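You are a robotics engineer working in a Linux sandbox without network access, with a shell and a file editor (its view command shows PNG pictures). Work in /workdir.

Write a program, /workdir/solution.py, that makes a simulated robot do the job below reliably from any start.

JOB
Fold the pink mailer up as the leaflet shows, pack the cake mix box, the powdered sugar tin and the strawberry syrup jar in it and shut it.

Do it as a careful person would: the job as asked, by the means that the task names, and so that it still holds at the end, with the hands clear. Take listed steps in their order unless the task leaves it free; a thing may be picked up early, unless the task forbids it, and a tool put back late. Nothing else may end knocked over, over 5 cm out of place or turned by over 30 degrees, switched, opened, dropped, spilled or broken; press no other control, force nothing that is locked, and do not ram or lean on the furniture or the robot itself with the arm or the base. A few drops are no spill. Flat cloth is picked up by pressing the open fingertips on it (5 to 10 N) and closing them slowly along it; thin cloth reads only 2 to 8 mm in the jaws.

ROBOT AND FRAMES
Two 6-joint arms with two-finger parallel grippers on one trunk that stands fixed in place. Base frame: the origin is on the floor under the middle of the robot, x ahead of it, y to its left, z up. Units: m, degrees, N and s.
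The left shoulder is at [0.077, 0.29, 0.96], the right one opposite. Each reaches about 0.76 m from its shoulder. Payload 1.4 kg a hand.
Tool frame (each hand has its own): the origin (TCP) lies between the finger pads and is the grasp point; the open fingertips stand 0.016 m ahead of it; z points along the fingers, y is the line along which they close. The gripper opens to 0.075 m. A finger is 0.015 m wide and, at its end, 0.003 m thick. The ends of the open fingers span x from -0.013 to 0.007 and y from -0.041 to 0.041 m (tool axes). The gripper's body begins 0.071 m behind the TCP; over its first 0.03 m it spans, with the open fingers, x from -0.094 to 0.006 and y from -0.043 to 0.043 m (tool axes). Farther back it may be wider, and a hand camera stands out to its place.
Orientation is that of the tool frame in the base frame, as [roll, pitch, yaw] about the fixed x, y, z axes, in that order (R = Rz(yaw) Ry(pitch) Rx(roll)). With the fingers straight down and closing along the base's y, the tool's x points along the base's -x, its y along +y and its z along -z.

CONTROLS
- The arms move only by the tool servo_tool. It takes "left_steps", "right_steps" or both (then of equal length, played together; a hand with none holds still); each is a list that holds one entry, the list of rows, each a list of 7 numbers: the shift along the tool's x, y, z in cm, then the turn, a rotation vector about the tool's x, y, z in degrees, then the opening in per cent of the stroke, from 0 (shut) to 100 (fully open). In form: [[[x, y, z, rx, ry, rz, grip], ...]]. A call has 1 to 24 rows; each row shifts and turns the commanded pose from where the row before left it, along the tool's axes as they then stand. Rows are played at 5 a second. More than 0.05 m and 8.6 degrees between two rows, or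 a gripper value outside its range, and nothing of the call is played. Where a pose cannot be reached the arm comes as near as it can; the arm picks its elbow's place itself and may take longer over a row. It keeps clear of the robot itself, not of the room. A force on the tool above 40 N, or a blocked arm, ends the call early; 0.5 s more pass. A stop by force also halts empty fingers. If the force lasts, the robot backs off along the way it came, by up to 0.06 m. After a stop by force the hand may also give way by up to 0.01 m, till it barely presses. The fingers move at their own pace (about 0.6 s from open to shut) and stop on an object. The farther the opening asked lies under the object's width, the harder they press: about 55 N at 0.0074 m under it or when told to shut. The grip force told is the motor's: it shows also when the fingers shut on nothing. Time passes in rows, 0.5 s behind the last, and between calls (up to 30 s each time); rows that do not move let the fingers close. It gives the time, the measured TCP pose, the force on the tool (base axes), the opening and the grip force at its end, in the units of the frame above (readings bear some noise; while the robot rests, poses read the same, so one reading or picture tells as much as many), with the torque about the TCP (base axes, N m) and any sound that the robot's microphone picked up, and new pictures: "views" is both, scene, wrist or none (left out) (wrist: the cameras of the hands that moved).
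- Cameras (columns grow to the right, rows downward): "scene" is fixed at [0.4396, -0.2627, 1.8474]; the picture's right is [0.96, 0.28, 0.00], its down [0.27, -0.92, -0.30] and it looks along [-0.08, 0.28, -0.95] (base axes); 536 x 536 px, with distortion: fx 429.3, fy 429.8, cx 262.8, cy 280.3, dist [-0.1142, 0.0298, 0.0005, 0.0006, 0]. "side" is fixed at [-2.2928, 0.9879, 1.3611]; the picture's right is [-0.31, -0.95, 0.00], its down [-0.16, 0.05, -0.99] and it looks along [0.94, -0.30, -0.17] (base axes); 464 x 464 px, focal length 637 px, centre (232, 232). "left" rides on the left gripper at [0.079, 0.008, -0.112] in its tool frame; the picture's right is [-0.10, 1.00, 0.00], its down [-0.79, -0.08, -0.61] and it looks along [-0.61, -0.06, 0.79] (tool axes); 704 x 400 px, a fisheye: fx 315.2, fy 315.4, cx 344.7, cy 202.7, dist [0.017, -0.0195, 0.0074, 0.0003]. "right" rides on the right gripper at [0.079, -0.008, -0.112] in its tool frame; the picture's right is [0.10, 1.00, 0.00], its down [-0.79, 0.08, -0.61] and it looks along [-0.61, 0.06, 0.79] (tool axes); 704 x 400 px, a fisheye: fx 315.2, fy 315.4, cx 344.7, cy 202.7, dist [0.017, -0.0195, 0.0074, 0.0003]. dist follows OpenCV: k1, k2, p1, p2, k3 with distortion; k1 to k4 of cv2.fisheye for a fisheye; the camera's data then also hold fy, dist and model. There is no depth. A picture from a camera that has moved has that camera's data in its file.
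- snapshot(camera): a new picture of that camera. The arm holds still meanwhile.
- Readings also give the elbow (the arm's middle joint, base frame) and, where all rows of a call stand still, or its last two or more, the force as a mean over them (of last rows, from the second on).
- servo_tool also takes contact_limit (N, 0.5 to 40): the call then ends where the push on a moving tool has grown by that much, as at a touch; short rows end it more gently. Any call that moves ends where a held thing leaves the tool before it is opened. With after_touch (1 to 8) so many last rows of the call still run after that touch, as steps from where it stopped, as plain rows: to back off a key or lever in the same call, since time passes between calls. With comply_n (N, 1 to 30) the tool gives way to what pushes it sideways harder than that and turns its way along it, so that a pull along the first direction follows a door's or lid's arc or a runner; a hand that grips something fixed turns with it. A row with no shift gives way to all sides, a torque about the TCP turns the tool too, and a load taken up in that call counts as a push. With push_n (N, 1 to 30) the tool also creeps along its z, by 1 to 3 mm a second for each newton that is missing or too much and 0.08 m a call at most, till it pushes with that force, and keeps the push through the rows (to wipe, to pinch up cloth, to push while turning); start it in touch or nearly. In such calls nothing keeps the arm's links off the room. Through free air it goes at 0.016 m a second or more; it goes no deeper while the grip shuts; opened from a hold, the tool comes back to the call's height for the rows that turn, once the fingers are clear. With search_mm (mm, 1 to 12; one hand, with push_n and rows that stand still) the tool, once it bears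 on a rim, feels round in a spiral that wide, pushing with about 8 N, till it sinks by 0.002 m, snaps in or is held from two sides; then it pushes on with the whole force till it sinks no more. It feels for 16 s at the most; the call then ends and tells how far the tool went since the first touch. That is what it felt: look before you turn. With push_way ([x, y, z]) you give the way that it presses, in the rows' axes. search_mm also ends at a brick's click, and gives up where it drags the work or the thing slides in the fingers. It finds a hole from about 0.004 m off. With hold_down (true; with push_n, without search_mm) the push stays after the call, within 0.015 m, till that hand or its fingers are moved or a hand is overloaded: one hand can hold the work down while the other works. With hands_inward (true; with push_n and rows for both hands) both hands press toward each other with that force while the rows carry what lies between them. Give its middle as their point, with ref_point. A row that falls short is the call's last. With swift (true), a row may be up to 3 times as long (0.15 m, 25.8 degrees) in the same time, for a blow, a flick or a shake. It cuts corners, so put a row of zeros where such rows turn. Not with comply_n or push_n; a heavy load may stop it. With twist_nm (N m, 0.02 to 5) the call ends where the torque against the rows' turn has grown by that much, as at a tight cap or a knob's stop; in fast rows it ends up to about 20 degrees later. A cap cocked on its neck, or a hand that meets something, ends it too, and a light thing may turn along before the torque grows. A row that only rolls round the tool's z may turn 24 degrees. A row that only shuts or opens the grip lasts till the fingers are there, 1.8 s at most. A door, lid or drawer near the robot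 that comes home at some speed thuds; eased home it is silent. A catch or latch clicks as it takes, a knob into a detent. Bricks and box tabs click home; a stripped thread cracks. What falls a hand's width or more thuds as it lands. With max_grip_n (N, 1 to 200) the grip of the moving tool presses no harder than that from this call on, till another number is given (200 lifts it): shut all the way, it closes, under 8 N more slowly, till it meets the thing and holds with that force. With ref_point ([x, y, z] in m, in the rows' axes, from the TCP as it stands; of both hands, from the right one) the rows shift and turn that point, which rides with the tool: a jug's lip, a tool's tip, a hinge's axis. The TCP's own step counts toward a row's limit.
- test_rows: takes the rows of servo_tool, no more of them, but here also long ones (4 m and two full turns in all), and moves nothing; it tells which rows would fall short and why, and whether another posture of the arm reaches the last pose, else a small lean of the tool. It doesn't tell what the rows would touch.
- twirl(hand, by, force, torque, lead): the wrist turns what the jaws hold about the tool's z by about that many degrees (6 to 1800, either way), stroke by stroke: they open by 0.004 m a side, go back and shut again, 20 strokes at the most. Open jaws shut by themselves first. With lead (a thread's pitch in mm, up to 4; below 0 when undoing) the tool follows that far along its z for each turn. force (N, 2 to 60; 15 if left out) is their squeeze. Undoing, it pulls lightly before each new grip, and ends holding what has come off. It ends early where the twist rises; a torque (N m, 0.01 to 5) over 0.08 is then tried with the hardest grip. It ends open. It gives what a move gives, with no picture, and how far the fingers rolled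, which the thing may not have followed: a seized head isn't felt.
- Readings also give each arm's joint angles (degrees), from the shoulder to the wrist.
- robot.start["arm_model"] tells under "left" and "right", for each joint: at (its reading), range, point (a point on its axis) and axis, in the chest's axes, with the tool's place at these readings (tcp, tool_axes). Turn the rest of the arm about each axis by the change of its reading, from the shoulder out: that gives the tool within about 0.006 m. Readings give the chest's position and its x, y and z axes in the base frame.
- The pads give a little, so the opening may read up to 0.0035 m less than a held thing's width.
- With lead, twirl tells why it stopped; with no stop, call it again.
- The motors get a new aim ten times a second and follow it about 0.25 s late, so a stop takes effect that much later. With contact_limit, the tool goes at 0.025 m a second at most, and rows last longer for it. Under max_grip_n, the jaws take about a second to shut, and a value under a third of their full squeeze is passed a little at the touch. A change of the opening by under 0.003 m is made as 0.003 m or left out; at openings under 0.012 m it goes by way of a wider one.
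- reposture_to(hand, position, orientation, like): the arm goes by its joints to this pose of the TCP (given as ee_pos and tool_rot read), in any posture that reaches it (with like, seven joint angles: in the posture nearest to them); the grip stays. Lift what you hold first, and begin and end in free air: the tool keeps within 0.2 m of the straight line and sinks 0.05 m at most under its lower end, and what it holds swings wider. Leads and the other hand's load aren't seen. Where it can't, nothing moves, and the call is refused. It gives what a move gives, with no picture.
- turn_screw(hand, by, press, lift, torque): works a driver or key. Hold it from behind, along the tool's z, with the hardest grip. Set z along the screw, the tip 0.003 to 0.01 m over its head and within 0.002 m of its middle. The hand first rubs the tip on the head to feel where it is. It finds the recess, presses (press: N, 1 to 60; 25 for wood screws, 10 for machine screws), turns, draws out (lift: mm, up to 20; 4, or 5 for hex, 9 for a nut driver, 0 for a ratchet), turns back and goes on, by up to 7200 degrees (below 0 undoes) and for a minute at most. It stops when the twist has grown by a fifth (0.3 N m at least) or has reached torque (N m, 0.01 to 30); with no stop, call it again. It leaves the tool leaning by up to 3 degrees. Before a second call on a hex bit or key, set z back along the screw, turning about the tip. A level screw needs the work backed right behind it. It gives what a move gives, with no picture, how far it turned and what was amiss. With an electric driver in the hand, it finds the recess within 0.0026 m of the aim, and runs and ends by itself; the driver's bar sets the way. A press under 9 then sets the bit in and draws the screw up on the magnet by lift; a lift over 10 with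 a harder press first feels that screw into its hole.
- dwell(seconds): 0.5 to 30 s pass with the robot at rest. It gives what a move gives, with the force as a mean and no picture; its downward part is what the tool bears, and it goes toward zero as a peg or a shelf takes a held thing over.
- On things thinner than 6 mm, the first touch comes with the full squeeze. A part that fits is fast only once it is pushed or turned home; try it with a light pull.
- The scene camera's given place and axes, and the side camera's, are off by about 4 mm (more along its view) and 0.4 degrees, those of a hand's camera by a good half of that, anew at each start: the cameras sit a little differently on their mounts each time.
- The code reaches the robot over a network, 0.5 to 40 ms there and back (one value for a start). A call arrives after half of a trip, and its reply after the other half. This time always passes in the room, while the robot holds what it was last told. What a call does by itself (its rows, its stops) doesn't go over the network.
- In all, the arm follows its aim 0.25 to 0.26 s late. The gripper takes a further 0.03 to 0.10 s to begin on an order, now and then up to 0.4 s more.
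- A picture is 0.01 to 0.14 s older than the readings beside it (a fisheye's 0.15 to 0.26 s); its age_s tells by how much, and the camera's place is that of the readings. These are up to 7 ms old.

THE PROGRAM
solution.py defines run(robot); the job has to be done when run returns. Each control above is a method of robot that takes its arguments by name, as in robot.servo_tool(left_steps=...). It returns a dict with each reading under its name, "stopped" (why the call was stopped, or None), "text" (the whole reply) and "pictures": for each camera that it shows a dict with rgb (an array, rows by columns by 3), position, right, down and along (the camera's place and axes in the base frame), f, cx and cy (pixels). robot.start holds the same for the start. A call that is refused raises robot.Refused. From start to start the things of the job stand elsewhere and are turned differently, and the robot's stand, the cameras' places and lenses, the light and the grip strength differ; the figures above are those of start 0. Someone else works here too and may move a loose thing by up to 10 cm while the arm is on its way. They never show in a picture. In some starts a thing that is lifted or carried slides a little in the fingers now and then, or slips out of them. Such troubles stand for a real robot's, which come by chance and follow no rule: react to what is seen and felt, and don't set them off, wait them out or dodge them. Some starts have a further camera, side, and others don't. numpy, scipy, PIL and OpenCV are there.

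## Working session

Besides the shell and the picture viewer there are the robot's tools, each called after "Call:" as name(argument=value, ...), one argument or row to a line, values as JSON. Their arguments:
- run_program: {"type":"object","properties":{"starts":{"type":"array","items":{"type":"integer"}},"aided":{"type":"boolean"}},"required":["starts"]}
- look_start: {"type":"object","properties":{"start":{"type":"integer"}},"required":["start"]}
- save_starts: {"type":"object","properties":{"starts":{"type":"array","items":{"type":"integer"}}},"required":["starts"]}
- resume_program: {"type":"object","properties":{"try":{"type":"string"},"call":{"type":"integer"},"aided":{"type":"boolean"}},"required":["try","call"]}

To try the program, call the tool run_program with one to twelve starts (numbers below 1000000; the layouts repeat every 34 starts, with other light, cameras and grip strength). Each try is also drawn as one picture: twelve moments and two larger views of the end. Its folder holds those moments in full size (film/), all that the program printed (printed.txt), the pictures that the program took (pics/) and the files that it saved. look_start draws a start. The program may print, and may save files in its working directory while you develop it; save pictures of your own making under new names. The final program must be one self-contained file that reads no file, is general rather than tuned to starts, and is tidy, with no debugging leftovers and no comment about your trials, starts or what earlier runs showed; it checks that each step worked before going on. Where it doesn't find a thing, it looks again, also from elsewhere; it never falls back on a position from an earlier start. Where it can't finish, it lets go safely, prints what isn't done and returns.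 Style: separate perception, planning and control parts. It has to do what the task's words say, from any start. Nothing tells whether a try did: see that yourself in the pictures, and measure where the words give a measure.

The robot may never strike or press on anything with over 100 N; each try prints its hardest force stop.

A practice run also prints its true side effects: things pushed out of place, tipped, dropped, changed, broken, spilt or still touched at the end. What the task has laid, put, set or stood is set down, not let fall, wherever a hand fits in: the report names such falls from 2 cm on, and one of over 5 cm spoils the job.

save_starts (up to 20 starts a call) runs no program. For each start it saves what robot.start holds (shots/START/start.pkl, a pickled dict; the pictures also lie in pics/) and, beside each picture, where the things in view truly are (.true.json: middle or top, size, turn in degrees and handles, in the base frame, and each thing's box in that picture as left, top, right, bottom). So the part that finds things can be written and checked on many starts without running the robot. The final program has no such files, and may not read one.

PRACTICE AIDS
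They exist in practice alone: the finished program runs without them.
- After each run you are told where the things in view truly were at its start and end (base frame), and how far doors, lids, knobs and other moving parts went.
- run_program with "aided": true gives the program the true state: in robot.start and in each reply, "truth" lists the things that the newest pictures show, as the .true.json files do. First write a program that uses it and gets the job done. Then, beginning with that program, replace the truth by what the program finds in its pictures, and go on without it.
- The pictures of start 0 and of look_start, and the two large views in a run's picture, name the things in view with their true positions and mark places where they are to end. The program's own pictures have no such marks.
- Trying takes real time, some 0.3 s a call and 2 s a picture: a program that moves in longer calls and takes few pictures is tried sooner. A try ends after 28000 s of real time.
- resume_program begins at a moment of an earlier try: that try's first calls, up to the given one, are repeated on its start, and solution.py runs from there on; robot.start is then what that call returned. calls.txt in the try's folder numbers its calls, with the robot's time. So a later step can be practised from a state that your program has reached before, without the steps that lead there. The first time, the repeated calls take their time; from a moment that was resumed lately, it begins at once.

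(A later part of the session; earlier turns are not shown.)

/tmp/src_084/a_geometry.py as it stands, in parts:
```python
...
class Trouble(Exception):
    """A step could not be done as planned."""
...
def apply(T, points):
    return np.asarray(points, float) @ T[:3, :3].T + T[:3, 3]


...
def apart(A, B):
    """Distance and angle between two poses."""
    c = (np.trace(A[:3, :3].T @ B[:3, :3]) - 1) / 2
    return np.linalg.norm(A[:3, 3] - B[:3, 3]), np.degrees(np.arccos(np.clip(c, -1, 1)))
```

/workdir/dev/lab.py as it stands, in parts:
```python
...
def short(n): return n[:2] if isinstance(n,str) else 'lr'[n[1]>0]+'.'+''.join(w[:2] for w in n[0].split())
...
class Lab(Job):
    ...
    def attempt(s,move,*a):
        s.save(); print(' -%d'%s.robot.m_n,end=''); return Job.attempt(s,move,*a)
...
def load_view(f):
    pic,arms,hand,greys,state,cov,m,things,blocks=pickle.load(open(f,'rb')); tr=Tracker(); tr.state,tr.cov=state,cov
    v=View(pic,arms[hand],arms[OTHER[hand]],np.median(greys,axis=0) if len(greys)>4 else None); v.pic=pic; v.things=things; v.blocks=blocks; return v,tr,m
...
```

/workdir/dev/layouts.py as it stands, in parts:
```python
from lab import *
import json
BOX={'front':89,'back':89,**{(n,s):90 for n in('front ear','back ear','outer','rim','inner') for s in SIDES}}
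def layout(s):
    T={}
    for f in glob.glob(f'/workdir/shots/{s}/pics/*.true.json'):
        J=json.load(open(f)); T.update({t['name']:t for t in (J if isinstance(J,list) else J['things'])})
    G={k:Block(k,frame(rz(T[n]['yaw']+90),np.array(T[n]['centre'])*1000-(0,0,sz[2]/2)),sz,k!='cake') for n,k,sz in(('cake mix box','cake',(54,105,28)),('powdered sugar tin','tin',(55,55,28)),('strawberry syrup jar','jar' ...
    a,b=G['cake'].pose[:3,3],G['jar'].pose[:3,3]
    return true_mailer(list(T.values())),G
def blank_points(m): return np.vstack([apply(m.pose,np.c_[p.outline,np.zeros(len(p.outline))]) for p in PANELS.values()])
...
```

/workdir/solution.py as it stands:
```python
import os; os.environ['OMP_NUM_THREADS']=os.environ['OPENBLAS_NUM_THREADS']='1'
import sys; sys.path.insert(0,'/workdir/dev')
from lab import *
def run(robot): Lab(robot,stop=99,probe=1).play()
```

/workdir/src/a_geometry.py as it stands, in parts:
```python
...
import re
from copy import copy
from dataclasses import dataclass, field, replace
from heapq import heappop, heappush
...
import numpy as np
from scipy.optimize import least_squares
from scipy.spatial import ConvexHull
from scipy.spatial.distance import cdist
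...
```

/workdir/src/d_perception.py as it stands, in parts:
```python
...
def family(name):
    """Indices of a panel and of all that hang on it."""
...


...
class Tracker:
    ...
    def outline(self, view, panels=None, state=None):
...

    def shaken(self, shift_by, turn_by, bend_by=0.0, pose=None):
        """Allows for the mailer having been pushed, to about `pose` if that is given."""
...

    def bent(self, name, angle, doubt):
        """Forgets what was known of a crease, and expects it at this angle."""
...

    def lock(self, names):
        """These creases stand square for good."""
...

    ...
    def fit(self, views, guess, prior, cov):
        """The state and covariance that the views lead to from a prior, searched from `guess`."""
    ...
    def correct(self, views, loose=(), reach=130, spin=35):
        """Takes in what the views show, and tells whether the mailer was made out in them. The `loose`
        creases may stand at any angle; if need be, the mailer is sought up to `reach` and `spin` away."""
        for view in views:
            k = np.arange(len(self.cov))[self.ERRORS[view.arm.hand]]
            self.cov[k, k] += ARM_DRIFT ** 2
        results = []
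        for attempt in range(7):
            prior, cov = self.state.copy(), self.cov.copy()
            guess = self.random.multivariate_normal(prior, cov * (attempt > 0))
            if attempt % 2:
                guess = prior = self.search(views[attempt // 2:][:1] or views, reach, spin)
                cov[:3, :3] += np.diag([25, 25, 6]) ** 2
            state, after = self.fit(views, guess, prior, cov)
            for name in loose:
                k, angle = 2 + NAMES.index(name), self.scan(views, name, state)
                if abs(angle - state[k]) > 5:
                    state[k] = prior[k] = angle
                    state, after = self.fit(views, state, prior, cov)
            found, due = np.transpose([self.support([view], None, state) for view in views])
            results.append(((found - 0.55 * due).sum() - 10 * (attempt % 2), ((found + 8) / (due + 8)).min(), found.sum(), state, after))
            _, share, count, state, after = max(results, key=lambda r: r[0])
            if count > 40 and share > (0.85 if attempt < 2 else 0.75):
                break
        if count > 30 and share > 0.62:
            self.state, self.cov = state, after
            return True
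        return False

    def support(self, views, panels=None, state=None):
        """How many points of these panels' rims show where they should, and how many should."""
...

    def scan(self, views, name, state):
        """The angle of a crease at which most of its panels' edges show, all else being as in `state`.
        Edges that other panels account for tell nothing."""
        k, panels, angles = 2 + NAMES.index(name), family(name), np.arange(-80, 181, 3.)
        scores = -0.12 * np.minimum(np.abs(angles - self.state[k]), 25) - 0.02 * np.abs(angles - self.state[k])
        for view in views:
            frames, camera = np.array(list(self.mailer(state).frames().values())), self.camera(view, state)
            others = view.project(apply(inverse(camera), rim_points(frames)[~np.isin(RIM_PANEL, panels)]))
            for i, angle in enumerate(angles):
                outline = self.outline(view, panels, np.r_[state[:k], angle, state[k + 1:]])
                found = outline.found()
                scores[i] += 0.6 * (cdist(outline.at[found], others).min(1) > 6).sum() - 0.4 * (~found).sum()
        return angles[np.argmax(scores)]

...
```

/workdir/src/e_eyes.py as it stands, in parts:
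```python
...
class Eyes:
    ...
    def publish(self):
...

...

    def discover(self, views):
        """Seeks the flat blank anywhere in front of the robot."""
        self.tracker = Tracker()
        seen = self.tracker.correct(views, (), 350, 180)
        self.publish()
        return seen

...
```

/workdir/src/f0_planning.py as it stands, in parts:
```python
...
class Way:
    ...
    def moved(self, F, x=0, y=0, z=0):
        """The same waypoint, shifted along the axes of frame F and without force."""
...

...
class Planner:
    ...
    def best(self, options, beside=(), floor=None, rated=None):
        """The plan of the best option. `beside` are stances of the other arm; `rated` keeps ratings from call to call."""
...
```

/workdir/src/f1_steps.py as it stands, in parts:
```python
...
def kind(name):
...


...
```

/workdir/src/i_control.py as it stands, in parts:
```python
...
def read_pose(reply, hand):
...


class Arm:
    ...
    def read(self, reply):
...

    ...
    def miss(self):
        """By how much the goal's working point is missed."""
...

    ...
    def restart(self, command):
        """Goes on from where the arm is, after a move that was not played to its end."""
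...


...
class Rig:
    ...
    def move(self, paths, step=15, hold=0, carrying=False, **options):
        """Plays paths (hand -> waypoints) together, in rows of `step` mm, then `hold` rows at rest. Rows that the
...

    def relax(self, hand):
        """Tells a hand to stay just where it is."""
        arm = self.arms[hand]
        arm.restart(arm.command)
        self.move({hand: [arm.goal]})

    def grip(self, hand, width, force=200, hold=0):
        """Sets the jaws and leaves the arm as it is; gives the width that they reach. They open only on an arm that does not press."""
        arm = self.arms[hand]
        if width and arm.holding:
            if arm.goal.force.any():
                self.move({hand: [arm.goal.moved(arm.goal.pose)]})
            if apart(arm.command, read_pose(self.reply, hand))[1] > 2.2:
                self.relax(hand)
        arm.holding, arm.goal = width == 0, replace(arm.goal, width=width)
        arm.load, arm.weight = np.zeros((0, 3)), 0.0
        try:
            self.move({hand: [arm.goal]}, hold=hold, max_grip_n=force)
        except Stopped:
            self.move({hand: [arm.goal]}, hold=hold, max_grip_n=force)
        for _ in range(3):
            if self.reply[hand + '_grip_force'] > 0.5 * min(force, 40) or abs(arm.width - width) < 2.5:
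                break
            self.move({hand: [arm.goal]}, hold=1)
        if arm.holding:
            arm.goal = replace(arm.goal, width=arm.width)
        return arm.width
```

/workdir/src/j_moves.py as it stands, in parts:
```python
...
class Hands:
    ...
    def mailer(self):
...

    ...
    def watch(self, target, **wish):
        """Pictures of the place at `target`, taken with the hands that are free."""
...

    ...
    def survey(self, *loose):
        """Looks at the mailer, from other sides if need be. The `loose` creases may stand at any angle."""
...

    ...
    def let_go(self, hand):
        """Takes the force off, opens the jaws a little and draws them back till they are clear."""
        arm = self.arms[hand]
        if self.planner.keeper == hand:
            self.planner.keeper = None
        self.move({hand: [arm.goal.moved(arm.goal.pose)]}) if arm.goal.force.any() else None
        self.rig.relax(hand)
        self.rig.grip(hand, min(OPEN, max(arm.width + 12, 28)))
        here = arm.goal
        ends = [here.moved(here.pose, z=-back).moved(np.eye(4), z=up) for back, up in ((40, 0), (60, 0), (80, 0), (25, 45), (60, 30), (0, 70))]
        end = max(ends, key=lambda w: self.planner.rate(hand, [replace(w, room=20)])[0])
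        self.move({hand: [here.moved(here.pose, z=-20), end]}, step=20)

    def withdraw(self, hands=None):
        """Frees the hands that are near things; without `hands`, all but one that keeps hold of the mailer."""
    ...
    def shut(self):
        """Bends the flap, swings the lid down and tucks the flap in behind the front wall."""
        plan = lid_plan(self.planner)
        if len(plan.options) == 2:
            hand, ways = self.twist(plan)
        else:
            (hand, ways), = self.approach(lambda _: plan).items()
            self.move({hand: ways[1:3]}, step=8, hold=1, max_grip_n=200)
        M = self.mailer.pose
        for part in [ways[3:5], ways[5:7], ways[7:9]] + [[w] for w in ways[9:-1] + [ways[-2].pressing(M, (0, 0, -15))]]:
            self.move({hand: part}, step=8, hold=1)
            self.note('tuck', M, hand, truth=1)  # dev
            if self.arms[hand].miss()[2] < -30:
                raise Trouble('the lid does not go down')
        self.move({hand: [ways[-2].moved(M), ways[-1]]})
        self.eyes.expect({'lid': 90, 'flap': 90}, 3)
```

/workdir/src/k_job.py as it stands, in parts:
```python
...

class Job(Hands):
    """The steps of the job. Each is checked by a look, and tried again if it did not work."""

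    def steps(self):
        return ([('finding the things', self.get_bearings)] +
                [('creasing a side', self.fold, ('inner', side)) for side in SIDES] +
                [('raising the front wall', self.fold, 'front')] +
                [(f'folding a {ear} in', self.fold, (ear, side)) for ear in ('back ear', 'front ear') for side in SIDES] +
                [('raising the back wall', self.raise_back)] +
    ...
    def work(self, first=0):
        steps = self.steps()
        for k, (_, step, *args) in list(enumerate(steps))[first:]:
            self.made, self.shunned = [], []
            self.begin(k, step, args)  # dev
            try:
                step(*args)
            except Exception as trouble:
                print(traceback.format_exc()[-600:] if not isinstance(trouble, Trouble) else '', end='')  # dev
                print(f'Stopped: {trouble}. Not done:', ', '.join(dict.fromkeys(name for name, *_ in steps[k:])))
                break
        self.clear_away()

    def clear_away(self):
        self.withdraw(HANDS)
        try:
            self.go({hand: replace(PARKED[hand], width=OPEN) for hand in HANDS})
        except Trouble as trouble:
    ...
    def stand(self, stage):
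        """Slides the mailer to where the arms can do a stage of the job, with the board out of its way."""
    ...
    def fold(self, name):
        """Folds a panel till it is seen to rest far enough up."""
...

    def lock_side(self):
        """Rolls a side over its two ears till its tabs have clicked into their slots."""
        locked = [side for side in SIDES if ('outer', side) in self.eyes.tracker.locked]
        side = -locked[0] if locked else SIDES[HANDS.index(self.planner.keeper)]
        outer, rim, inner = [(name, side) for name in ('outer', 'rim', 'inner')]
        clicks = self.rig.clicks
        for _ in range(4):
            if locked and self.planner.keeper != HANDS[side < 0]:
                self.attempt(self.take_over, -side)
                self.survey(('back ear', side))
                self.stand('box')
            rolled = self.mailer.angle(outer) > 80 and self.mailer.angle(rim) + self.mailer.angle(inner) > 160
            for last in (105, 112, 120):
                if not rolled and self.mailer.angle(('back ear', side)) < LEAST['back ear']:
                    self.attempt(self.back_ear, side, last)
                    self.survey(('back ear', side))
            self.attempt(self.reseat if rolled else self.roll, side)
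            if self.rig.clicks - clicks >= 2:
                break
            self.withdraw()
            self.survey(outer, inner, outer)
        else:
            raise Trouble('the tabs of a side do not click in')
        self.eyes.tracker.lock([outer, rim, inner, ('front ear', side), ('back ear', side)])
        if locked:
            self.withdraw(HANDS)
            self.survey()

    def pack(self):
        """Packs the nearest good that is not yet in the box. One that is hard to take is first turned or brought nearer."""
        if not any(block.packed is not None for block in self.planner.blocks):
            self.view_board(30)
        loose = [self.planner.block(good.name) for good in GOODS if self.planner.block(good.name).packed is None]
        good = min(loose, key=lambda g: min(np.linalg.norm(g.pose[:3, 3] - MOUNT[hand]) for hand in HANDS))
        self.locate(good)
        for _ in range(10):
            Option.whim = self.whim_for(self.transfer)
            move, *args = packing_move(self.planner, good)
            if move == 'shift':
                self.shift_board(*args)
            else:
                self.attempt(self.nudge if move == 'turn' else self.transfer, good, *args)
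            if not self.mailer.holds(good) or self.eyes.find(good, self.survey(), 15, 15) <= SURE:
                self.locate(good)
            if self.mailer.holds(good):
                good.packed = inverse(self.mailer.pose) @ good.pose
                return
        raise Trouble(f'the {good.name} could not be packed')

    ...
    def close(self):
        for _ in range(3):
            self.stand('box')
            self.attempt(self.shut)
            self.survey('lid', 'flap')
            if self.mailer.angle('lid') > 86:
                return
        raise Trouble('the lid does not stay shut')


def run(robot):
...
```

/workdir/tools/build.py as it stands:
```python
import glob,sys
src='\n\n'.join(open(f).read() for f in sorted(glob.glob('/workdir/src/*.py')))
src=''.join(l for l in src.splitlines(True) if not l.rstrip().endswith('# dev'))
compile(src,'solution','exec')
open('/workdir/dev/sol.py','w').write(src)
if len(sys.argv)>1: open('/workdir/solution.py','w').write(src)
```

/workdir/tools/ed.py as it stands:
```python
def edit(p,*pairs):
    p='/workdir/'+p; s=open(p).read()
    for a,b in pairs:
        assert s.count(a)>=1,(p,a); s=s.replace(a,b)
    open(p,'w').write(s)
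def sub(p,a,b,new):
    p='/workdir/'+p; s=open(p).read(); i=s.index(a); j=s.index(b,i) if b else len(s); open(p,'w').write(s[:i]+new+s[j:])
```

```bash
cd /workdir && PYTHONPATH=tools python3 - <<'E'
from ed import *
edit('src/a_geometry.py',("from copy import copy\n","from copy import copy, deepcopy\n"),("from scipy.optimize import least_squares\n",""))
edit('src/d_perception.py',
("""            for name in loose:
                k, angle = 2 + NAMES.index(name), self.scan(views, name, state)
                if abs(angle - state[k]) > 5:
                    state[k] = prior[k] = angle
                    state, after = self.fit(views, state, prior, cov)
""","""            for name in [*loose, *self.doubtful(views, state)]:
                k, angle = 2 + NAMES.index(name), self.scan(views, name, state)
                if abs(angle - state[k]) > 5:
                    state[k] = prior[k] = angle
                    cov[k, k] += 4 ** 2
                    state, after = self.fit(views, state, prior, cov)
"""),
("""    def scan(self, views, name, state):""","""    def doubtful(self, views, state):
        \"\"\"The creases whose panels do not show where they should, while most of the mailer does.\"\"\"
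        outlines = [self.outline(view, None, state) for view in views]
        panel, found = np.concatenate([o.panel for o in outlines]), np.concatenate([o.found() for o in outlines])
        return [name for k, name in enumerate(NAMES) if k and name not in self.locked and (panel == k).sum() >= 10 and
                found[panel == k].mean() < 0.45 < found.mean()]

    def scan(self, views, name, state):"""))
edit('src/e_eyes.py',
("""    def discover(self, views):""","""    def decide(self, views, cases):
        \"\"\"Follows the mailer on each of several assumptions about its creases, and keeps what the views bear out best.\"\"\"
        results = []
        for angles in cases:
            tracker = deepcopy(self.tracker)
            for name, angle in angles.items():
                tracker.bent(name, angle, 8)
            tracker.correct(views)
            found, due = tracker.support(views)
            results.append((found - 0.55 * due, tracker))
        self.tracker = max(results, key=lambda r: r[0])[1]
        self.publish()

    def discover(self, views):"""))
sub('src/i_control.py','    def relax(self, hand):','    def grip(self','''    def relax(self, hand):
        """Takes the force off a hand, and then tells it to stay just where it is."""
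        arm = self.arms[hand]
        if arm.goal.force.any():
            self.move({hand: [arm.goal.moved(arm.goal.pose)]})
        arm.restart(arm.command)
        self.move({hand: [arm.goal]})

''')
edit('src/i_control.py',("""        if width and arm.holding:
            if arm.goal.force.any():
                self.move({hand: [arm.goal.moved(arm.goal.pose)]})
            if apart(arm.command, read_pose(self.reply, hand))[1] > 2.2:
                self.relax(hand)
""","""        if width and arm.holding and (arm.goal.force.any() or apart(arm.command, read_pose(self.reply, hand))[1] > 2.2):
            self.relax(hand)
"""))
edit('src/j_moves.py',("        self.move({hand: [arm.goal.moved(arm.goal.pose)]}) if arm.goal.force.any() else None\n",""),("miss()[2] < -30:","miss()[2] < -18:"))
sub('src/k_job.py','    def lock_side(self):','    def pack(self):','''    def lock_side(self):
        """Rolls a side over its two ears till its tabs have clicked into their slots, or it stands all the same."""
        locked = [side for side in SIDES if ('outer', side) in self.eyes.tracker.locked]
        side = -locked[0] if locked else SIDES[HANDS.index(self.planner.keeper)]
        creases, ear, clicks = [(name, side) for name in ('outer', 'rim', 'inner')], ('back ear', side), self.rig.clicks
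        for _ in range(6):
            if locked and self.planner.keeper != HANDS[side < 0]:
                self.attempt(self.take_over, -side)
                self.survey(ear)
            if locked:
                self.stand('box')
            rolled = self.mailer.angle(creases[0]) > 80 and sum(map(self.mailer.angle, creases)) > 245
            if rolled and self.made.count(self.reseat) == 2:
                break
            for last in (105, 112, 120):
                if not rolled and self.mailer.angle(ear) < LEAST['back ear']:
                    self.attempt(self.back_ear, side, last)
                    self.survey(ear)
            self.attempt(self.reseat if rolled else self.roll, side)
            if self.rig.clicks - clicks >= 2:
                break
            self.withdraw()
            views = self.watch(apply(self.mailer.pose, (side * 90, 0, 40)))
            self.eyes.decide(views, [dict(zip(creases, angles)) for angles in SIDE_STATES])
            self.survey()
        else:
            raise Trouble('the tabs of a side do not click in')
        self.eyes.tracker.lock(creases + [('front ear', side), ear])
        if locked:
            self.withdraw(HANDS)
            self.survey()

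''')
edit('src/k_job.py',
("""class Job(Hands):""","""# How a side may be left by a roll: the angles of its outer wall, rim and inner wall.
SIDE_STATES = [(90, 78, 100), (52, 33, 78), (48, 20, 48), (38, 5, 27), (3, 0, 19)]


class Job(Hands):"""),
("""        for _ in range(3):
            self.stand('box')
            self.attempt(self.shut)
            self.survey('lid', 'flap')
""","""        for _ in range(4):
            self.stand('box')
            self.attempt(self.shut)
            self.survey('lid', 'flap')
"""),
("""            if self.mailer.angle('lid') > 86:
                return
""","""            if self.mailer.angle('lid') > 86:
                return
            for side in SIDES * (self.mailer.angle('lid') < 15):
                self.fold(('wing', side))
"""),
("""                print(f'Stopped: {trouble}. Not done:', ', '.join(dict.fromkeys(name for name, *_ in steps[k:])))
                break
        self.clear_away()

    def clear_away(self):
        self.withdraw(HANDS)
        try:
""","""                print(f'Stopped: {trouble}. Not done:', ', '.join(dict.fromkeys(name for name, *_ in steps[k:])))
                break
        self.clear_away()

    def clear_away(self):
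        self.withdraw(HANDS)
        try:
"""))
E
grep -n "least_squares" src/*.py; grep -n "^SIDES" src/*.py
cat > /tmp/heal.py <<'E'
import sys; sys.path[:0]=['/workdir/dev','/workdir/tools']
from lab import *
def run(d,tags):
    L=[load_view(glob.glob('/workdir/runs/%s/v_%s*.pkl'%(d,t))[0]) for t in tags.split(',')]; vs=[l[0] for l in L]; m=L[-1][2]; o=[]
    for heal in (0,1):
        tr=deepcopy(L[0][1]); tr.locked={n for k,n in enumerate(NAMES) if k and tr.cov[k+2,k+2]<.2 and abs(tr.state[k+2]-90)<2 and kind(n) in('outer','rim','inner','front ear','back ear')}; tr.shaken(.3,.1,.1)
        if not heal: tr.doubtful=lambda *a:[]
        t=time.time(); ok=tr.correct(vs); e={n:tr.mailer().angle(n)-m.angle(n) for n in NAMES[1:]}
        for k in SIDES: e['inner',k]+=e.pop(('rim',k))
        o.append('%s %d/%d %.1fs '%('ok' if ok else 'NO',*tr.support(vs),time.time()-t)+' '.join('%s%+.0f'%(short(n),x) for n,x in e.items() if abs(x)>3.5))
    return o
if __name__=='__main__':
  for a in sys.argv[1:]:
    d,tags=a.split(':'); print(a,*run(d,tags),sep='  | ')
E
OMP_NUM_THREADS=1 python3 /tmp/heal.py 084_start117:{070,071:,073,074:,079,080:} 2>&1 | tail -1;  OMP_NUM_THREADS=1 python3 /tmp/heal.py 084_start117:070,071 084_start117:073,074 084_start117:079,080 084_start127:162,163 084_start127:165,166 084_start127:171,172 084_start130:116,117 084_start130:118,119 084_start130:126,127 084_start111:087
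```

```text
src/c_mailer.py:8:SIDES = (1, -1)
ValueError: too many values to unpack (expected 2)
084_start117:070,071  | NO 12/453 2.6s ba-23 r.baea+10  | ok 346/426 4.4s fr+21 ba-24 fl-5 r.baea+10 r.in-4 l.baea+5
084_start117:073,074  | ok 336/497 2.9s fr+21 ba-24 fl-4 r.baea+10  | ok 362/495 8.1s fr+21 ba-24 r.baea-4 l.frea-94 l.wi-20
084_start117:079,080  | ok 293/465 2.6s fr+21 ba-23 li-4 fl-4 r.baea+19 l.in+4  | ok 323/450 9.6s fr+21 ba-24 fl-4 r.baea-11 r.wi-5 l.in+4 l.wi-30
084_start127:162,163  | ok 304/330 0.3s l.wi+15  | ok 304/330 0.5s l.wi+15
084_start127:165,166  | NO 27/460 2.4s li+88 fl+10 l.wi+15  | NO 27/460 5.2s li+88 fl+10 l.wi+15
084_start127:171,172  | ok 309/329 0.3s l.wi+14  | ok 318/327 0.7s 
084_start130:116,117  | ok 353/373 0.2s r.wi+13  | ok 353/373 0.3s r.wi+13
084_start130:118,119  | ok 291/313 0.2s r.wi+13  | ok 291/313 0.3s r.wi+13
084_start130:126,127  | ok 287/314 0.2s r.wi+12  | ok 287/314 0.2s r.wi+12
084_start111:087  | ok 123/124 0.1s r.in-6 l.in+4  | ok 123/124 0.1s r.in-6 l.in+4
```

```bash
cd /workdir && cat > /tmp/heal2.py <<'E'
exec(open('/tmp/heal.py').read().split("if __name__")[0])
import re
n=0;T=0
for d in sys.argv[1:]:
    tags=sorted(f[-8:-5] for f in glob.glob('/workdir/runs/%s/v_*.pkl'%d))
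    for t in tags[20::2]:
        try: o=run(d,t)
        except Exception as e: continue
        a,b=[re.sub(r'\S+ [\d.]+s ','',x) for x in o]; n+=1
        if a!=b: print(d,t,*o,sep='  | ')
print(n)
E
(OMP_NUM_THREADS=1 timeout 250 python3 /tmp/heal2.py 084_start132 084_start126 > /tmp/h1.txt 2>&1 &) ; OMP_NUM_THREADS=1 timeout 250 python3 /tmp/heal2.py 084_start119 084_start130 2>&1; sleep 5; cat /tmp/h1.txt
```

```text
084_start119  | 075  | ok 65/96 1.4s   | NO 64/104 2.1s 
084_start130  | 073  | ok 99/163 1.4s l.ou-7  | ok 97/135 3.0s fr-19 l.ou-7
084_start130  | 097  | ok 166/181 0.1s   | ok 163/176 0.4s fr-6
108
084_start132  | 023  | ok 104/122 0.1s   | ok 107/113 0.5s l.frea-6
084_start126  | 021  | ok 86/120 1.6s   | ok 76/108 4.4s l.ou+10
084_start126  | 077  | ok 152/167 0.6s r.baea-5 r.in-206  | ok 138/156 0.4s r.baea-5 r.ou-19 r.in-179
80
```

```bash
cd /workdir && PYTHONPATH=tools python3 - <<'E'
from ed import *
edit('src/d_perception.py',
("""                if abs(angle - state[k]) > 5:
                    state[k] = prior[k] = angle
""","""                found, due = self.support(views, family(name), np.r_[state[:k], angle, state[k + 1:]])
                if abs(angle - state[k]) > 5 and (name in loose or found > max(0.7 * due, self.support(views, family(name), state)[0] + 8)):
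                    state[k] = prior[k] = angle
"""))
E
(OMP_NUM_THREADS=1 timeout 250 python3 /tmp/heal2.py 084_start132 084_start126 > /tmp/h1.txt 2>&1 &) ; OMP_NUM_THREADS=1 timeout 250 python3 /tmp/heal2.py 084_start119 084_start130 2>&1;  OMP_NUM_THREADS=1 python3 /tmp/heal.py 084_start117:070,071 084_start117:073,074 084_start117:079,080 084_start127:171,172; cat /tmp/h1.txt; grep -n -m3 -E "^== 9|rollR" runs/084_start111/log.txt; grep -h "arm would meet" runs/08[34]*/printed.txt | head -2
```

```text
108
084_start117:070,071  | NO 12/453 2.7s ba-23 r.baea+10  | NO 12/453 5.5s ba-23 r.baea+10
084_start117:073,074  | ok 336/497 2.6s fr+21 ba-24 fl-4 r.baea+10  | ok 336/497 5.4s fr+21 ba-24 fl-4 r.baea+10
084_start117:079,080  | ok 293/465 2.6s fr+21 ba-23 li-4 fl-4 r.baea+19 l.in+4  | ok 293/465 6.3s fr+21 ba-23 li-4 fl-4 r.baea+19 l.in+4
084_start127:171,172  | ok 309/329 0.3s l.wi+14  | ok 318/327 0.7s 
80
113:== 9 lock_side[] t=590 call 534 cpu 127
114: -534  rollR 0.62 (264,0,5) cam-98 lean(35,-25)
127: -584  rollR 0.63 (162,0,99) cam-96 lean(20,-32)
```

```bash
cd /workdir && python3 tools/build.py && tools/exp "'084_start111',534,stop=11,probe=2"; (OMP_NUM_THREADS=1 nohup python3 tools/packs.py 0 1 2 3 4 5 6 7 8 9 10 11 12 13 14 15 16 17 > /tmp/packs_a.txt 2>&1 &); head -30 tools/packs.py | cut -c1-160
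```

```text
"""packs.py STARTS: stands and packing moves for each layout, offline"""
import sys; sys.path.insert(0,'/workdir/dev')
from layouts import *
L=pickle.load(open('/workdir/dev/leaflets.pkl','rb'))
def shove(p,by):
    pl=shove_plan(p,by); print(' SHOVE%s%.1f'%(vec(by[:2]),pl.value),end='')
    for b in riders(p): b.pose=shift(*by)@b.pose
for s in map(int,sys.argv[1:]):
    m,G=layout(s); p=fake(0,0,0); p.mailer=Mailer(m.pose); p.blocks=[LEAFLET.at(L[s]),board(G),*G.values()]; t=time.time(); home=p.block('board').pose
    p.table=ConvexHull(np.vstack([blank_points(m)]+[b.corners() for b in p.blocks])[:,:2]).equations; print(s,vec(place_of(m.pose)),end=' ')
    for stage,A in [('inner',{('inner',k):18 for k in SIDES}),('front',{'front':87,**{('front ear',k):-25 for k in SIDES}}),('back ear',{('back ear',k):87 for k
        T=choose_stand(p,stage); n=0; worst=99
        if T is not None:
            by=clearing_shift(p,T)
            if by is not None: shove(p,by)
            while max(np.divide(apart(p.mailer.pose,T),(7,2.2)))>1 and n<7:
                N=next_stop(p,T); worst=min(worst,margins(p,np.linspace(place_of(p.mailer.pose),place_of(N),8)).min()); p.mailer=replace(p.mailer,pose=N); n+=1
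            oh=outside(apply(T,np.array(list(product((-1,1),(-1,1),[0])))*(110,70,0)),p.table).max()
            print(' '+stage[:2]+stage[-1]+'%sx%d'%(vec(place_of(T)),n)+' m%.0f'%worst*int(worst<10)+' oh%.0f'%oh*int(oh>5),end='')
        v=stage_value(p,stage,-.6)
        if v<STAGES[stage][0]-.1: print(' %s=%.2f'%(stage[:2]+stage[-1],v),end='')
        k=crank_side(p.mailer); p.mailer=p.mailer.bent(A or {**BOX,('outer',k):0,('rim',k):0,('inner',k):18})
    for g in sorted(G.values(),key=lambda g:min(np.linalg.norm(g.pose[:3,3]-MOUNT[h]) for h in HANDS)):
        print(' |'+g.name[0],end='')
        for _ in range(5):
            mv,a=packing_move(p,g)
            if mv=='shift': shove(p,a); continue
            if not a.options: print(' NONE',end=''); break
            op=a.options[0]; print(' %s%s%.1f'%(op.make.__name__[0].upper(),op.hand[0],a.value),end='')
            if op.make is pack_ways: break
```

Call:
resume_program(
  try="084_start111",
  call=534,
  aided=true,
)

```text
start 111: the program ran to its end; ended at 743 s after 210 calls; force stops 0; side effects: kit board was pushed out of place; picture: runs/085_start111/film.png
truly, at the start (base frame, m): pink mailer middle [0.295, 0.187, 0.741], turned -71.0 degrees; cake mix box middle [0.608, -0.085, 0.766], turned 146.0 degrees; pink mailer inside top [0.299, 0.188, 0.743], turned -71.0 degrees; powdered sugar tin middle [0.674, -0.022, 0.766], turned 131.0 degrees; strawberry syrup jar middle [0.7, 0.062, 0.773], turned 143.0 degrees; pink mailer front wall middle [0.198, 0.153, 0.741], turned to 0.0 degrees (shut 90.0, open 0.0); pink mailer back wall middle [0.392, 0.22, 0.741], turned to -0.0 degrees (shut 90.0, open 0.0); pink mailer left outer wall middle [0.248, 0.324, 0.741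], turned to 0.0 degrees (shut 90.0, open 0.0); pink mailer right outer wall middle [0.342, 0.05, 0.741], turned to 0.0 degrees (shut 90.0, open 0.0); pink mailer left front ear middle [0.155, 0.281, 0.741], turned to -0.0 degrees (shut 90.0, open 0.0); pink mailer right front ear middle [0.243, 0.026, 0.741], turned to -0.0 degrees (shut 90.0, open 0.0); pink mailer left back ear middle [0.347, 0.347, 0.741], turned to 0.0 degrees (shut 90.0, open 0.0); pink mailer right back ear middle [0.435, 0.092, 0.741], turned to 0.0 degrees (shut 90.0, open 0.0); pink mailer left wall top middle [0.235, 0.361, 0.741], turned to 0.0 degrees (shut 90.0, open 0.0); pink mailer right wall top middle [0.355, 0.012, 0.741], turned to 0.0 degrees (shut 90.0, open 0.0); pink mailer lid middle [0.488, 0.253, 0.741], turned to 0.0 degrees (shut 90.0, open 0.0)
truly, at the end (base frame, m): pink mailer middle [0.388, 0.029, 0.741], turned -91.0 degrees; cake mix box middle [0.662, -0.076, 0.766], turned 143.0 degrees; pink mailer inside top [0.392, 0.029, 0.743], turned -91.0 degrees; powdered sugar tin middle [0.731, -0.017, 0.766], turned 128.0 degrees; strawberry syrup jar middle [0.762, 0.066, 0.773], turned 140.0 degrees; pink mailer right wall top middle [0.386, -0.076, 0.815], turned to 79.8 degrees (shut 90.0, open 0.0); pink mailer right front ear middle [0.349, -0.076, 0.777], turned to 89.6 degrees (shut 90.0, open 0.0); pink mailer left wall top middle [0.389, 0.134, 0.814], turned to 93.5 degrees (shut 90.0, open 0.0); pink mailer left front ear middle [0.352, 0.135, 0.777], turned to 89.6 degrees (shut 90.0, open 0.0); pink mailer right outer wall middle [0.386, -0.079, 0.778], turned to 89.7 degrees (shut 90.0, open 0.0); pink mailer right inner wall middle [0.386, -0.072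, 0.78], turned to 99.5 degrees (shut 90.0, open 0.0); pink mailer left lid wing middle [0.459, 0.153, 0.88], turned to 0.1 degrees (shut 90.0, open 0.0); pink mailer right lid wing middle [0.456, -0.096, 0.88], turned to 0.3 degrees (shut 90.0, open 0.0); pink mailer left inner wall middle [0.389, 0.13, 0.778], turned to 85.9 degrees (shut 90.0, open 0.0); pink mailer left outer wall middle [0.389, 0.138, 0.778], turned to 89.6 degrees (shut 90.0, open 0.0); pink mailer front wall middle [0.32, 0.03, 0.778], turned to 88.9 degrees (shut 90.0, open 0.0)
truly, parts that move: pink mailer front wall turns from 90 (shut) to 0 (open) degrees: 0 at the start, 0 to 157.3 on the way, 88.9 at the end; pink mailer back wall turns from 90 (shut) to 0 (open) degrees: -0 at the start, -0 to 92 on the way, 87.8 at the end; pink mailer left outer wall turns from 90 (shut) to 0 (open) degrees: 0 at the start, 0 to 90.4 on the way, 89.6 at the end; pink mailer right outer wall turns from 90 (shut) to 0 (open) degrees: 0 at the start, 0 to 90.4 on the way, 89.7 at the end; pink mailer left front ear turns from 90 (shut) to 0 (open) degrees: -0 at the start, -50 to 172 on the way, 89.6 at the end; pink mailer right front ear turns from 90 (shut) to 0 (open) degrees: -0 at the start, -50 to 172 on the way, 89.6 at the end; pink mailer left back ear turns from 90 (shut) to 0 (open) degrees: 0 at the start, 0 to 169.8 on the way, 89.6 at the end; pink mailer right back ear turns from 90 (shut) to 0 (open) degrees: 0 at the start, 0 to 165.4 on the way, 89.6 at the end
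```

```bash
cd /workdir; tools/log | cut -c1-130; cat /tmp/packs_a.txt
```

```text
resume 589.9 /st_589.9.pkl step 9
== 9 lock_side[] t=590 call 534 cpu 0
 -534  rollR 0.64 (264,0,5) cam-101 lean(35,-32)
   080  d(-8,5,1) | M(388,184,-90) fr=85 ba=87 r.frea=92 r.baea=88 r.in=19 l.frea=91 l.baea=69 l.in=19
       x(0)  R e(0,2,2) F(2,0,-1) w9 | r.ou=30 r.ri=12 r.in=45
       x(-1)  R e(-3,2,6) F(3,-1,2) w30 | r.ou=52
       x(-1)  R e(-6,1,7) F(2,-1,2) w40 | r.ou=70 r.ri=9 r.in=37
       x(0)  R e(6,-6,-10) F(-1,2,0) w31 | r.ou=44 r.ri=3 r.in=25
       x(0)  R e(2,-6,-5) F(0,0,2) w31 | 
       x(0)  R e(-2,-4,0) F(2,-2,0) w45 | r.ou=72
       x(0)  R e(-6,-3,3) F(3,-1,1) w56 | r.baea=90 r.ou=89
       x(0)  R e(-2,-3,0) F(4,-2,2) w59 | r.ri=11 r.in=41
       x(0)  R e(0,-3,-1) F(4,-1,4) w56 | r.ri=22 r.in=51
       x(0)  R e(1,-3,-1) F(3,-2,4) w48 | r.ri=39 r.in=56
       x(0)  R e(1,-3,-1) F(3,-1,4) w37 | r.ri=48
       x(0)  R e(-4,-3,-1) F(1,-1,3) w34 | r.ri=61 r.in=60
       x(1)  R e(-4,-6,-3) F(2,-1,3) w31 | r.ri=78
       x(1)  R e(-3,-8,-4) F(2,-2,2) w30 | r.frea=89 r.ri=89 r.in=61
       x(1)  R e(-4,-6,3) F(0,-1,4) w30 | r.ri=94
       x(0)  R e(-5,-4,6) F(1,-2,3) w33 | r.ri=97 r.in=58
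!! 623.6 row 8 (right hand): the held thing left the tool
     closed  R e(-5,1,7) F(0,-1,1) w13 L e(-6,-1,0) F(0,1,6) w2 | M(387,188,-90) r.ri=70 r.in=108
     pressed  R e(-4,-4,-7) F(-5,0,23) w14 |  89.8/69.6/268.7
    638.3 serv heard: click, click
     pressed  R e(-2,-5,-8) F(-6,1,24) w15 | r.ri=80 r.in=101 l.baea=68 90.0/79.6/270.3
== 10 lock_side[] t=642 call 616 cpu 1
 -616   081  | fr=88 l.baea=71
  stand box (380,35,-90) 0.30 
 -630   082  d(-3,3,1) | M(388,33,-90)
 -635  back_earL 0.40 (-144,34,46) cam-82 lean(-24,-34)
     bent  L e(7,2,5) F(-2,-2,0) w0 | l.baea=114
   084  d(-8,7,1) | l.baea=90
 -646  rollL 0.62 (-263,0,6) cam-79 lean(-35,-32)
       x(0)  L e(-1,0,0) F(-2,-1,-1) w9 | l.ou=26 l.ri=12 l.in=47
       x(0)  L e(2,-1,1) F(-1,-1,-1) w30 | l.ou=47 l.in=49
       x(0)  L e(4,0,2) F(-1,0,0) w40 | l.ou=67 l.ri=9 l.in=40
       x(0)  L e(-5,0,-4) F(0,1,0) w31 | l.ou=43 l.ri=3 l.in=27
       x(1)  L e(-3,-4,-6) F(1,0,1) w31 | l.ou=41
       x(1)  L e(3,-5,1) F(0,-1,-2) w45 | l.ou=70
       x(1)  L e(6,-2,1) F(-1,1,-1) w56 | l.ou=88
       x(1)  L e(3,-2,0) F(-3,-1,2) w59 | l.ou=90 l.ri=11 l.in=42
       x(1)  L e(0,-2,0) F(-3,-2,4) w56 | l.ri=20 l.in=54
       x(1)  L e(2,-2,-1) F(-2,-3,5) w48 | l.ri=40 l.in=61
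       x(2)  L e(4,-1,-2) F(0,-2,3) w37 | l.ri=46
       x(2)  L e(4,-1,-1) F(0,-1,4) w34 | l.ri=56 l.in=66
       x(2)  L e(6,-3,-2) F(0,-1,4) w31 | l.ri=69 l.in=69
       x(3)  L e(4,-6,-3) F(0,-2,1) w30 | l.ou=88 l.ri=82
       x(2)  L e(6,-2,2) F(-1,-1,2) w31 | l.ri=84
       x(1)  L e(7,3,5) F(1,-1,2) w33 | l.ri=86 l.in=71
!! 721.9 row 7 (left hand): the held thing left the tool
     closed  L e(3,2,2) F(-1,0,2) w13 R e(2,-3,-3) F(2,0,6) w9 | M(387,28,-90) l.ri=69 l.in=110
    729.6 serv heard: click, click
     pressed  L e(2,-5,-5) F(6,-1,21) w15 | l.ri=95 l.in=86 89.7/94.7/270.0
== 11 pack[] t=743 call 742 cpu 25
END t=743 M(388,29,-90.8) fr=89 ba=88 l.ou=90 r.ou=90 l.frea=90 r.frea=90 l.baea=90 r.baea=90 l.ri=94 r.ri=80 l.in=86 r.in=100
0 (259,184,-20)  inr(325,180,-90)x5 SHOVE(61,-51)0.8 frt(385,90,-80)x1 bar(345,90,-80)x1 box(380,65,-90)x1 |j Pr1.0 |t Pr1.0 |c Pr0.9 SHOVE(-61,51)0.9 35s
1 (374,224,-109)  bar(325,150,-100)x1 m-6 frr(325,180,-90)x1 box(380,95,-88)x1 |t Pr1.0 |c Pr1.0 |j Pr1.0 28s
2 (382,114,-51)  bar(365,120,-70)x1 bar=0.28 box(380,95,-88)x1 |j Fr0.8 Pr1.0 |c SHOVE(-45,0)0.9 Fr0.9 Pr1.0 |t Pr0.9 SHOVE(45,0)0.8 31s
3 (352,11,-45)  inr(325,60,-60)x1 frr(325,120,-90)x1 box(380,95,-88)x1 |c Pr0.9 |t Pr1.0 |j Fr0.9 Pr1.0 32s
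4 (375,139,-79)  bar=0.28 box(380,65,-90)x1 |c Pr0.9 |j Fr0.9 Pr1.0 |t Pr1.0 27s
5 (359,242,-13)  inr(365,210,-80)x4 m9 frt=0.25 bar(325,180,-70)x1 bar=0.28 frr(345,210,-80)x1 box(400,125,-90)x1 |t Pr1.0 |c Pr0.6 |j Fr0.9 Pr1.0 37s
6 (278,197,-61)  inr(325,210,-90)x2 frt(325,150,-60)x2 m9 bar=0.28 frr(325,210,-90)x3 m10 box(380,95,-88)x1 |j Pr1.0 |t Pr1.0 |c Nr0.7 Fr0.7 Pr1.0 30s
7 (436,226,-51)  inr(365,150,-70)x1 oh20 bar=0.28 crk(400,170,-75)x1 box(420,125,-90)x1 oh12 |c SHOVE(-42,-15)0.9 SHOVE(-34,29)0.7 Fl0.5 Pl1.0 |t Pr1.0 |j Pr1.0 SHOVE(77,-14)0.9 39s
8 (304,57,-64)  inr(325,90,-80)x1 frt(345,90,-60)x1 bar=0.28 frr(345,120,-80)x1 box(380,95,-88)x1 |c Pr0.9 |t Pr1.0 |j Fr0.8 Pr1.0 31s
9 (295,187,-71)  frt(325,120,-60)x1 bar=0.28 frr(325,210,-90)x1 m10 box(380,65,-90)x1 |c Fr0.7 Pr1.0 |t Fr0.8 Pr1.0 |j SHOVE(-34,29)0.8 Fl0.9 Pl1.0 SHOVE(34,-29)0.8 50s
10 (360,146,-73)  bar=0.28 box(380,95,-88)x1 |c Pr1.0 |t Pr1.0 |j Fr0.9 Pr1.0 20s
11 (367,161,-62)  bar(325,180,-80)x6 bar=0.28 frr(345,210,-80)x1 crk(370,220,-75)x1 box(380,95,-88)x1 |c Pr1.0 |t Pr1.0 |j Pr1.0 67s
12 (308,157,-114)  frt(345,210,-60)x2 m-1 bar(325,150,-100)x2 frr=0.16 crk(335,245,-90)x1 box(380,125,-90)x1 |j Pr1.0 |t Pr1.0 |c Pr0.9 31s
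13 (332,172,-31)  inr(325,210,-80)x2 m5 frt(325,210,-50)x1 m8 bar(325,180,-80)x1 m10 bar=0.28 frr(325,210,-90)x1 box(380,125,-90)x1 |c Nr0.4 Pr0.9 |t Pr1.0 |j Fr0.8 Pr0.9 37s
14 (386,169,-80)  bar(325,120,-80)x1 m-9 oh6 frr(365,120,-80)x1 box(380,95,-88)x1 |j Pr1.0 |t Pr1.0 |c SHOVE(-34,-29)1.0 Nr0.5 Fr0.5 Pr1.0 SHOVE(34,29)0.9 29s
15 (286,-96,-125)  inr(325,-120,-120)x1 bar=0.28 frr(365,-210,-120)x2 crk(335,-120,-90)x2 m-8 box(380,-95,-92)x1 |j Pr1.0 |t Pr1.0 |c Fr0.8 Pr1.0 37s
16 (349,125,-63)  bar=0.28 frr(345,120,-80)x1 box(380,95,-88)x1 |c Pr1.0 |t Pr1.0 |j Fr0.9 Pr1.0 23s
17 (308,98,-67)  frt(345,90,-60)x1 bar=0.28 frr(345,120,-80)x1 box(380,95,-88)x1 |c Fr0.9 Pr0.5 |t Fr0.8 Pr1.0 |j SHOVE(-42,-15)0.9 Fr0.8 Pr1.0 SHOVE(42,15)0.8 29s
```

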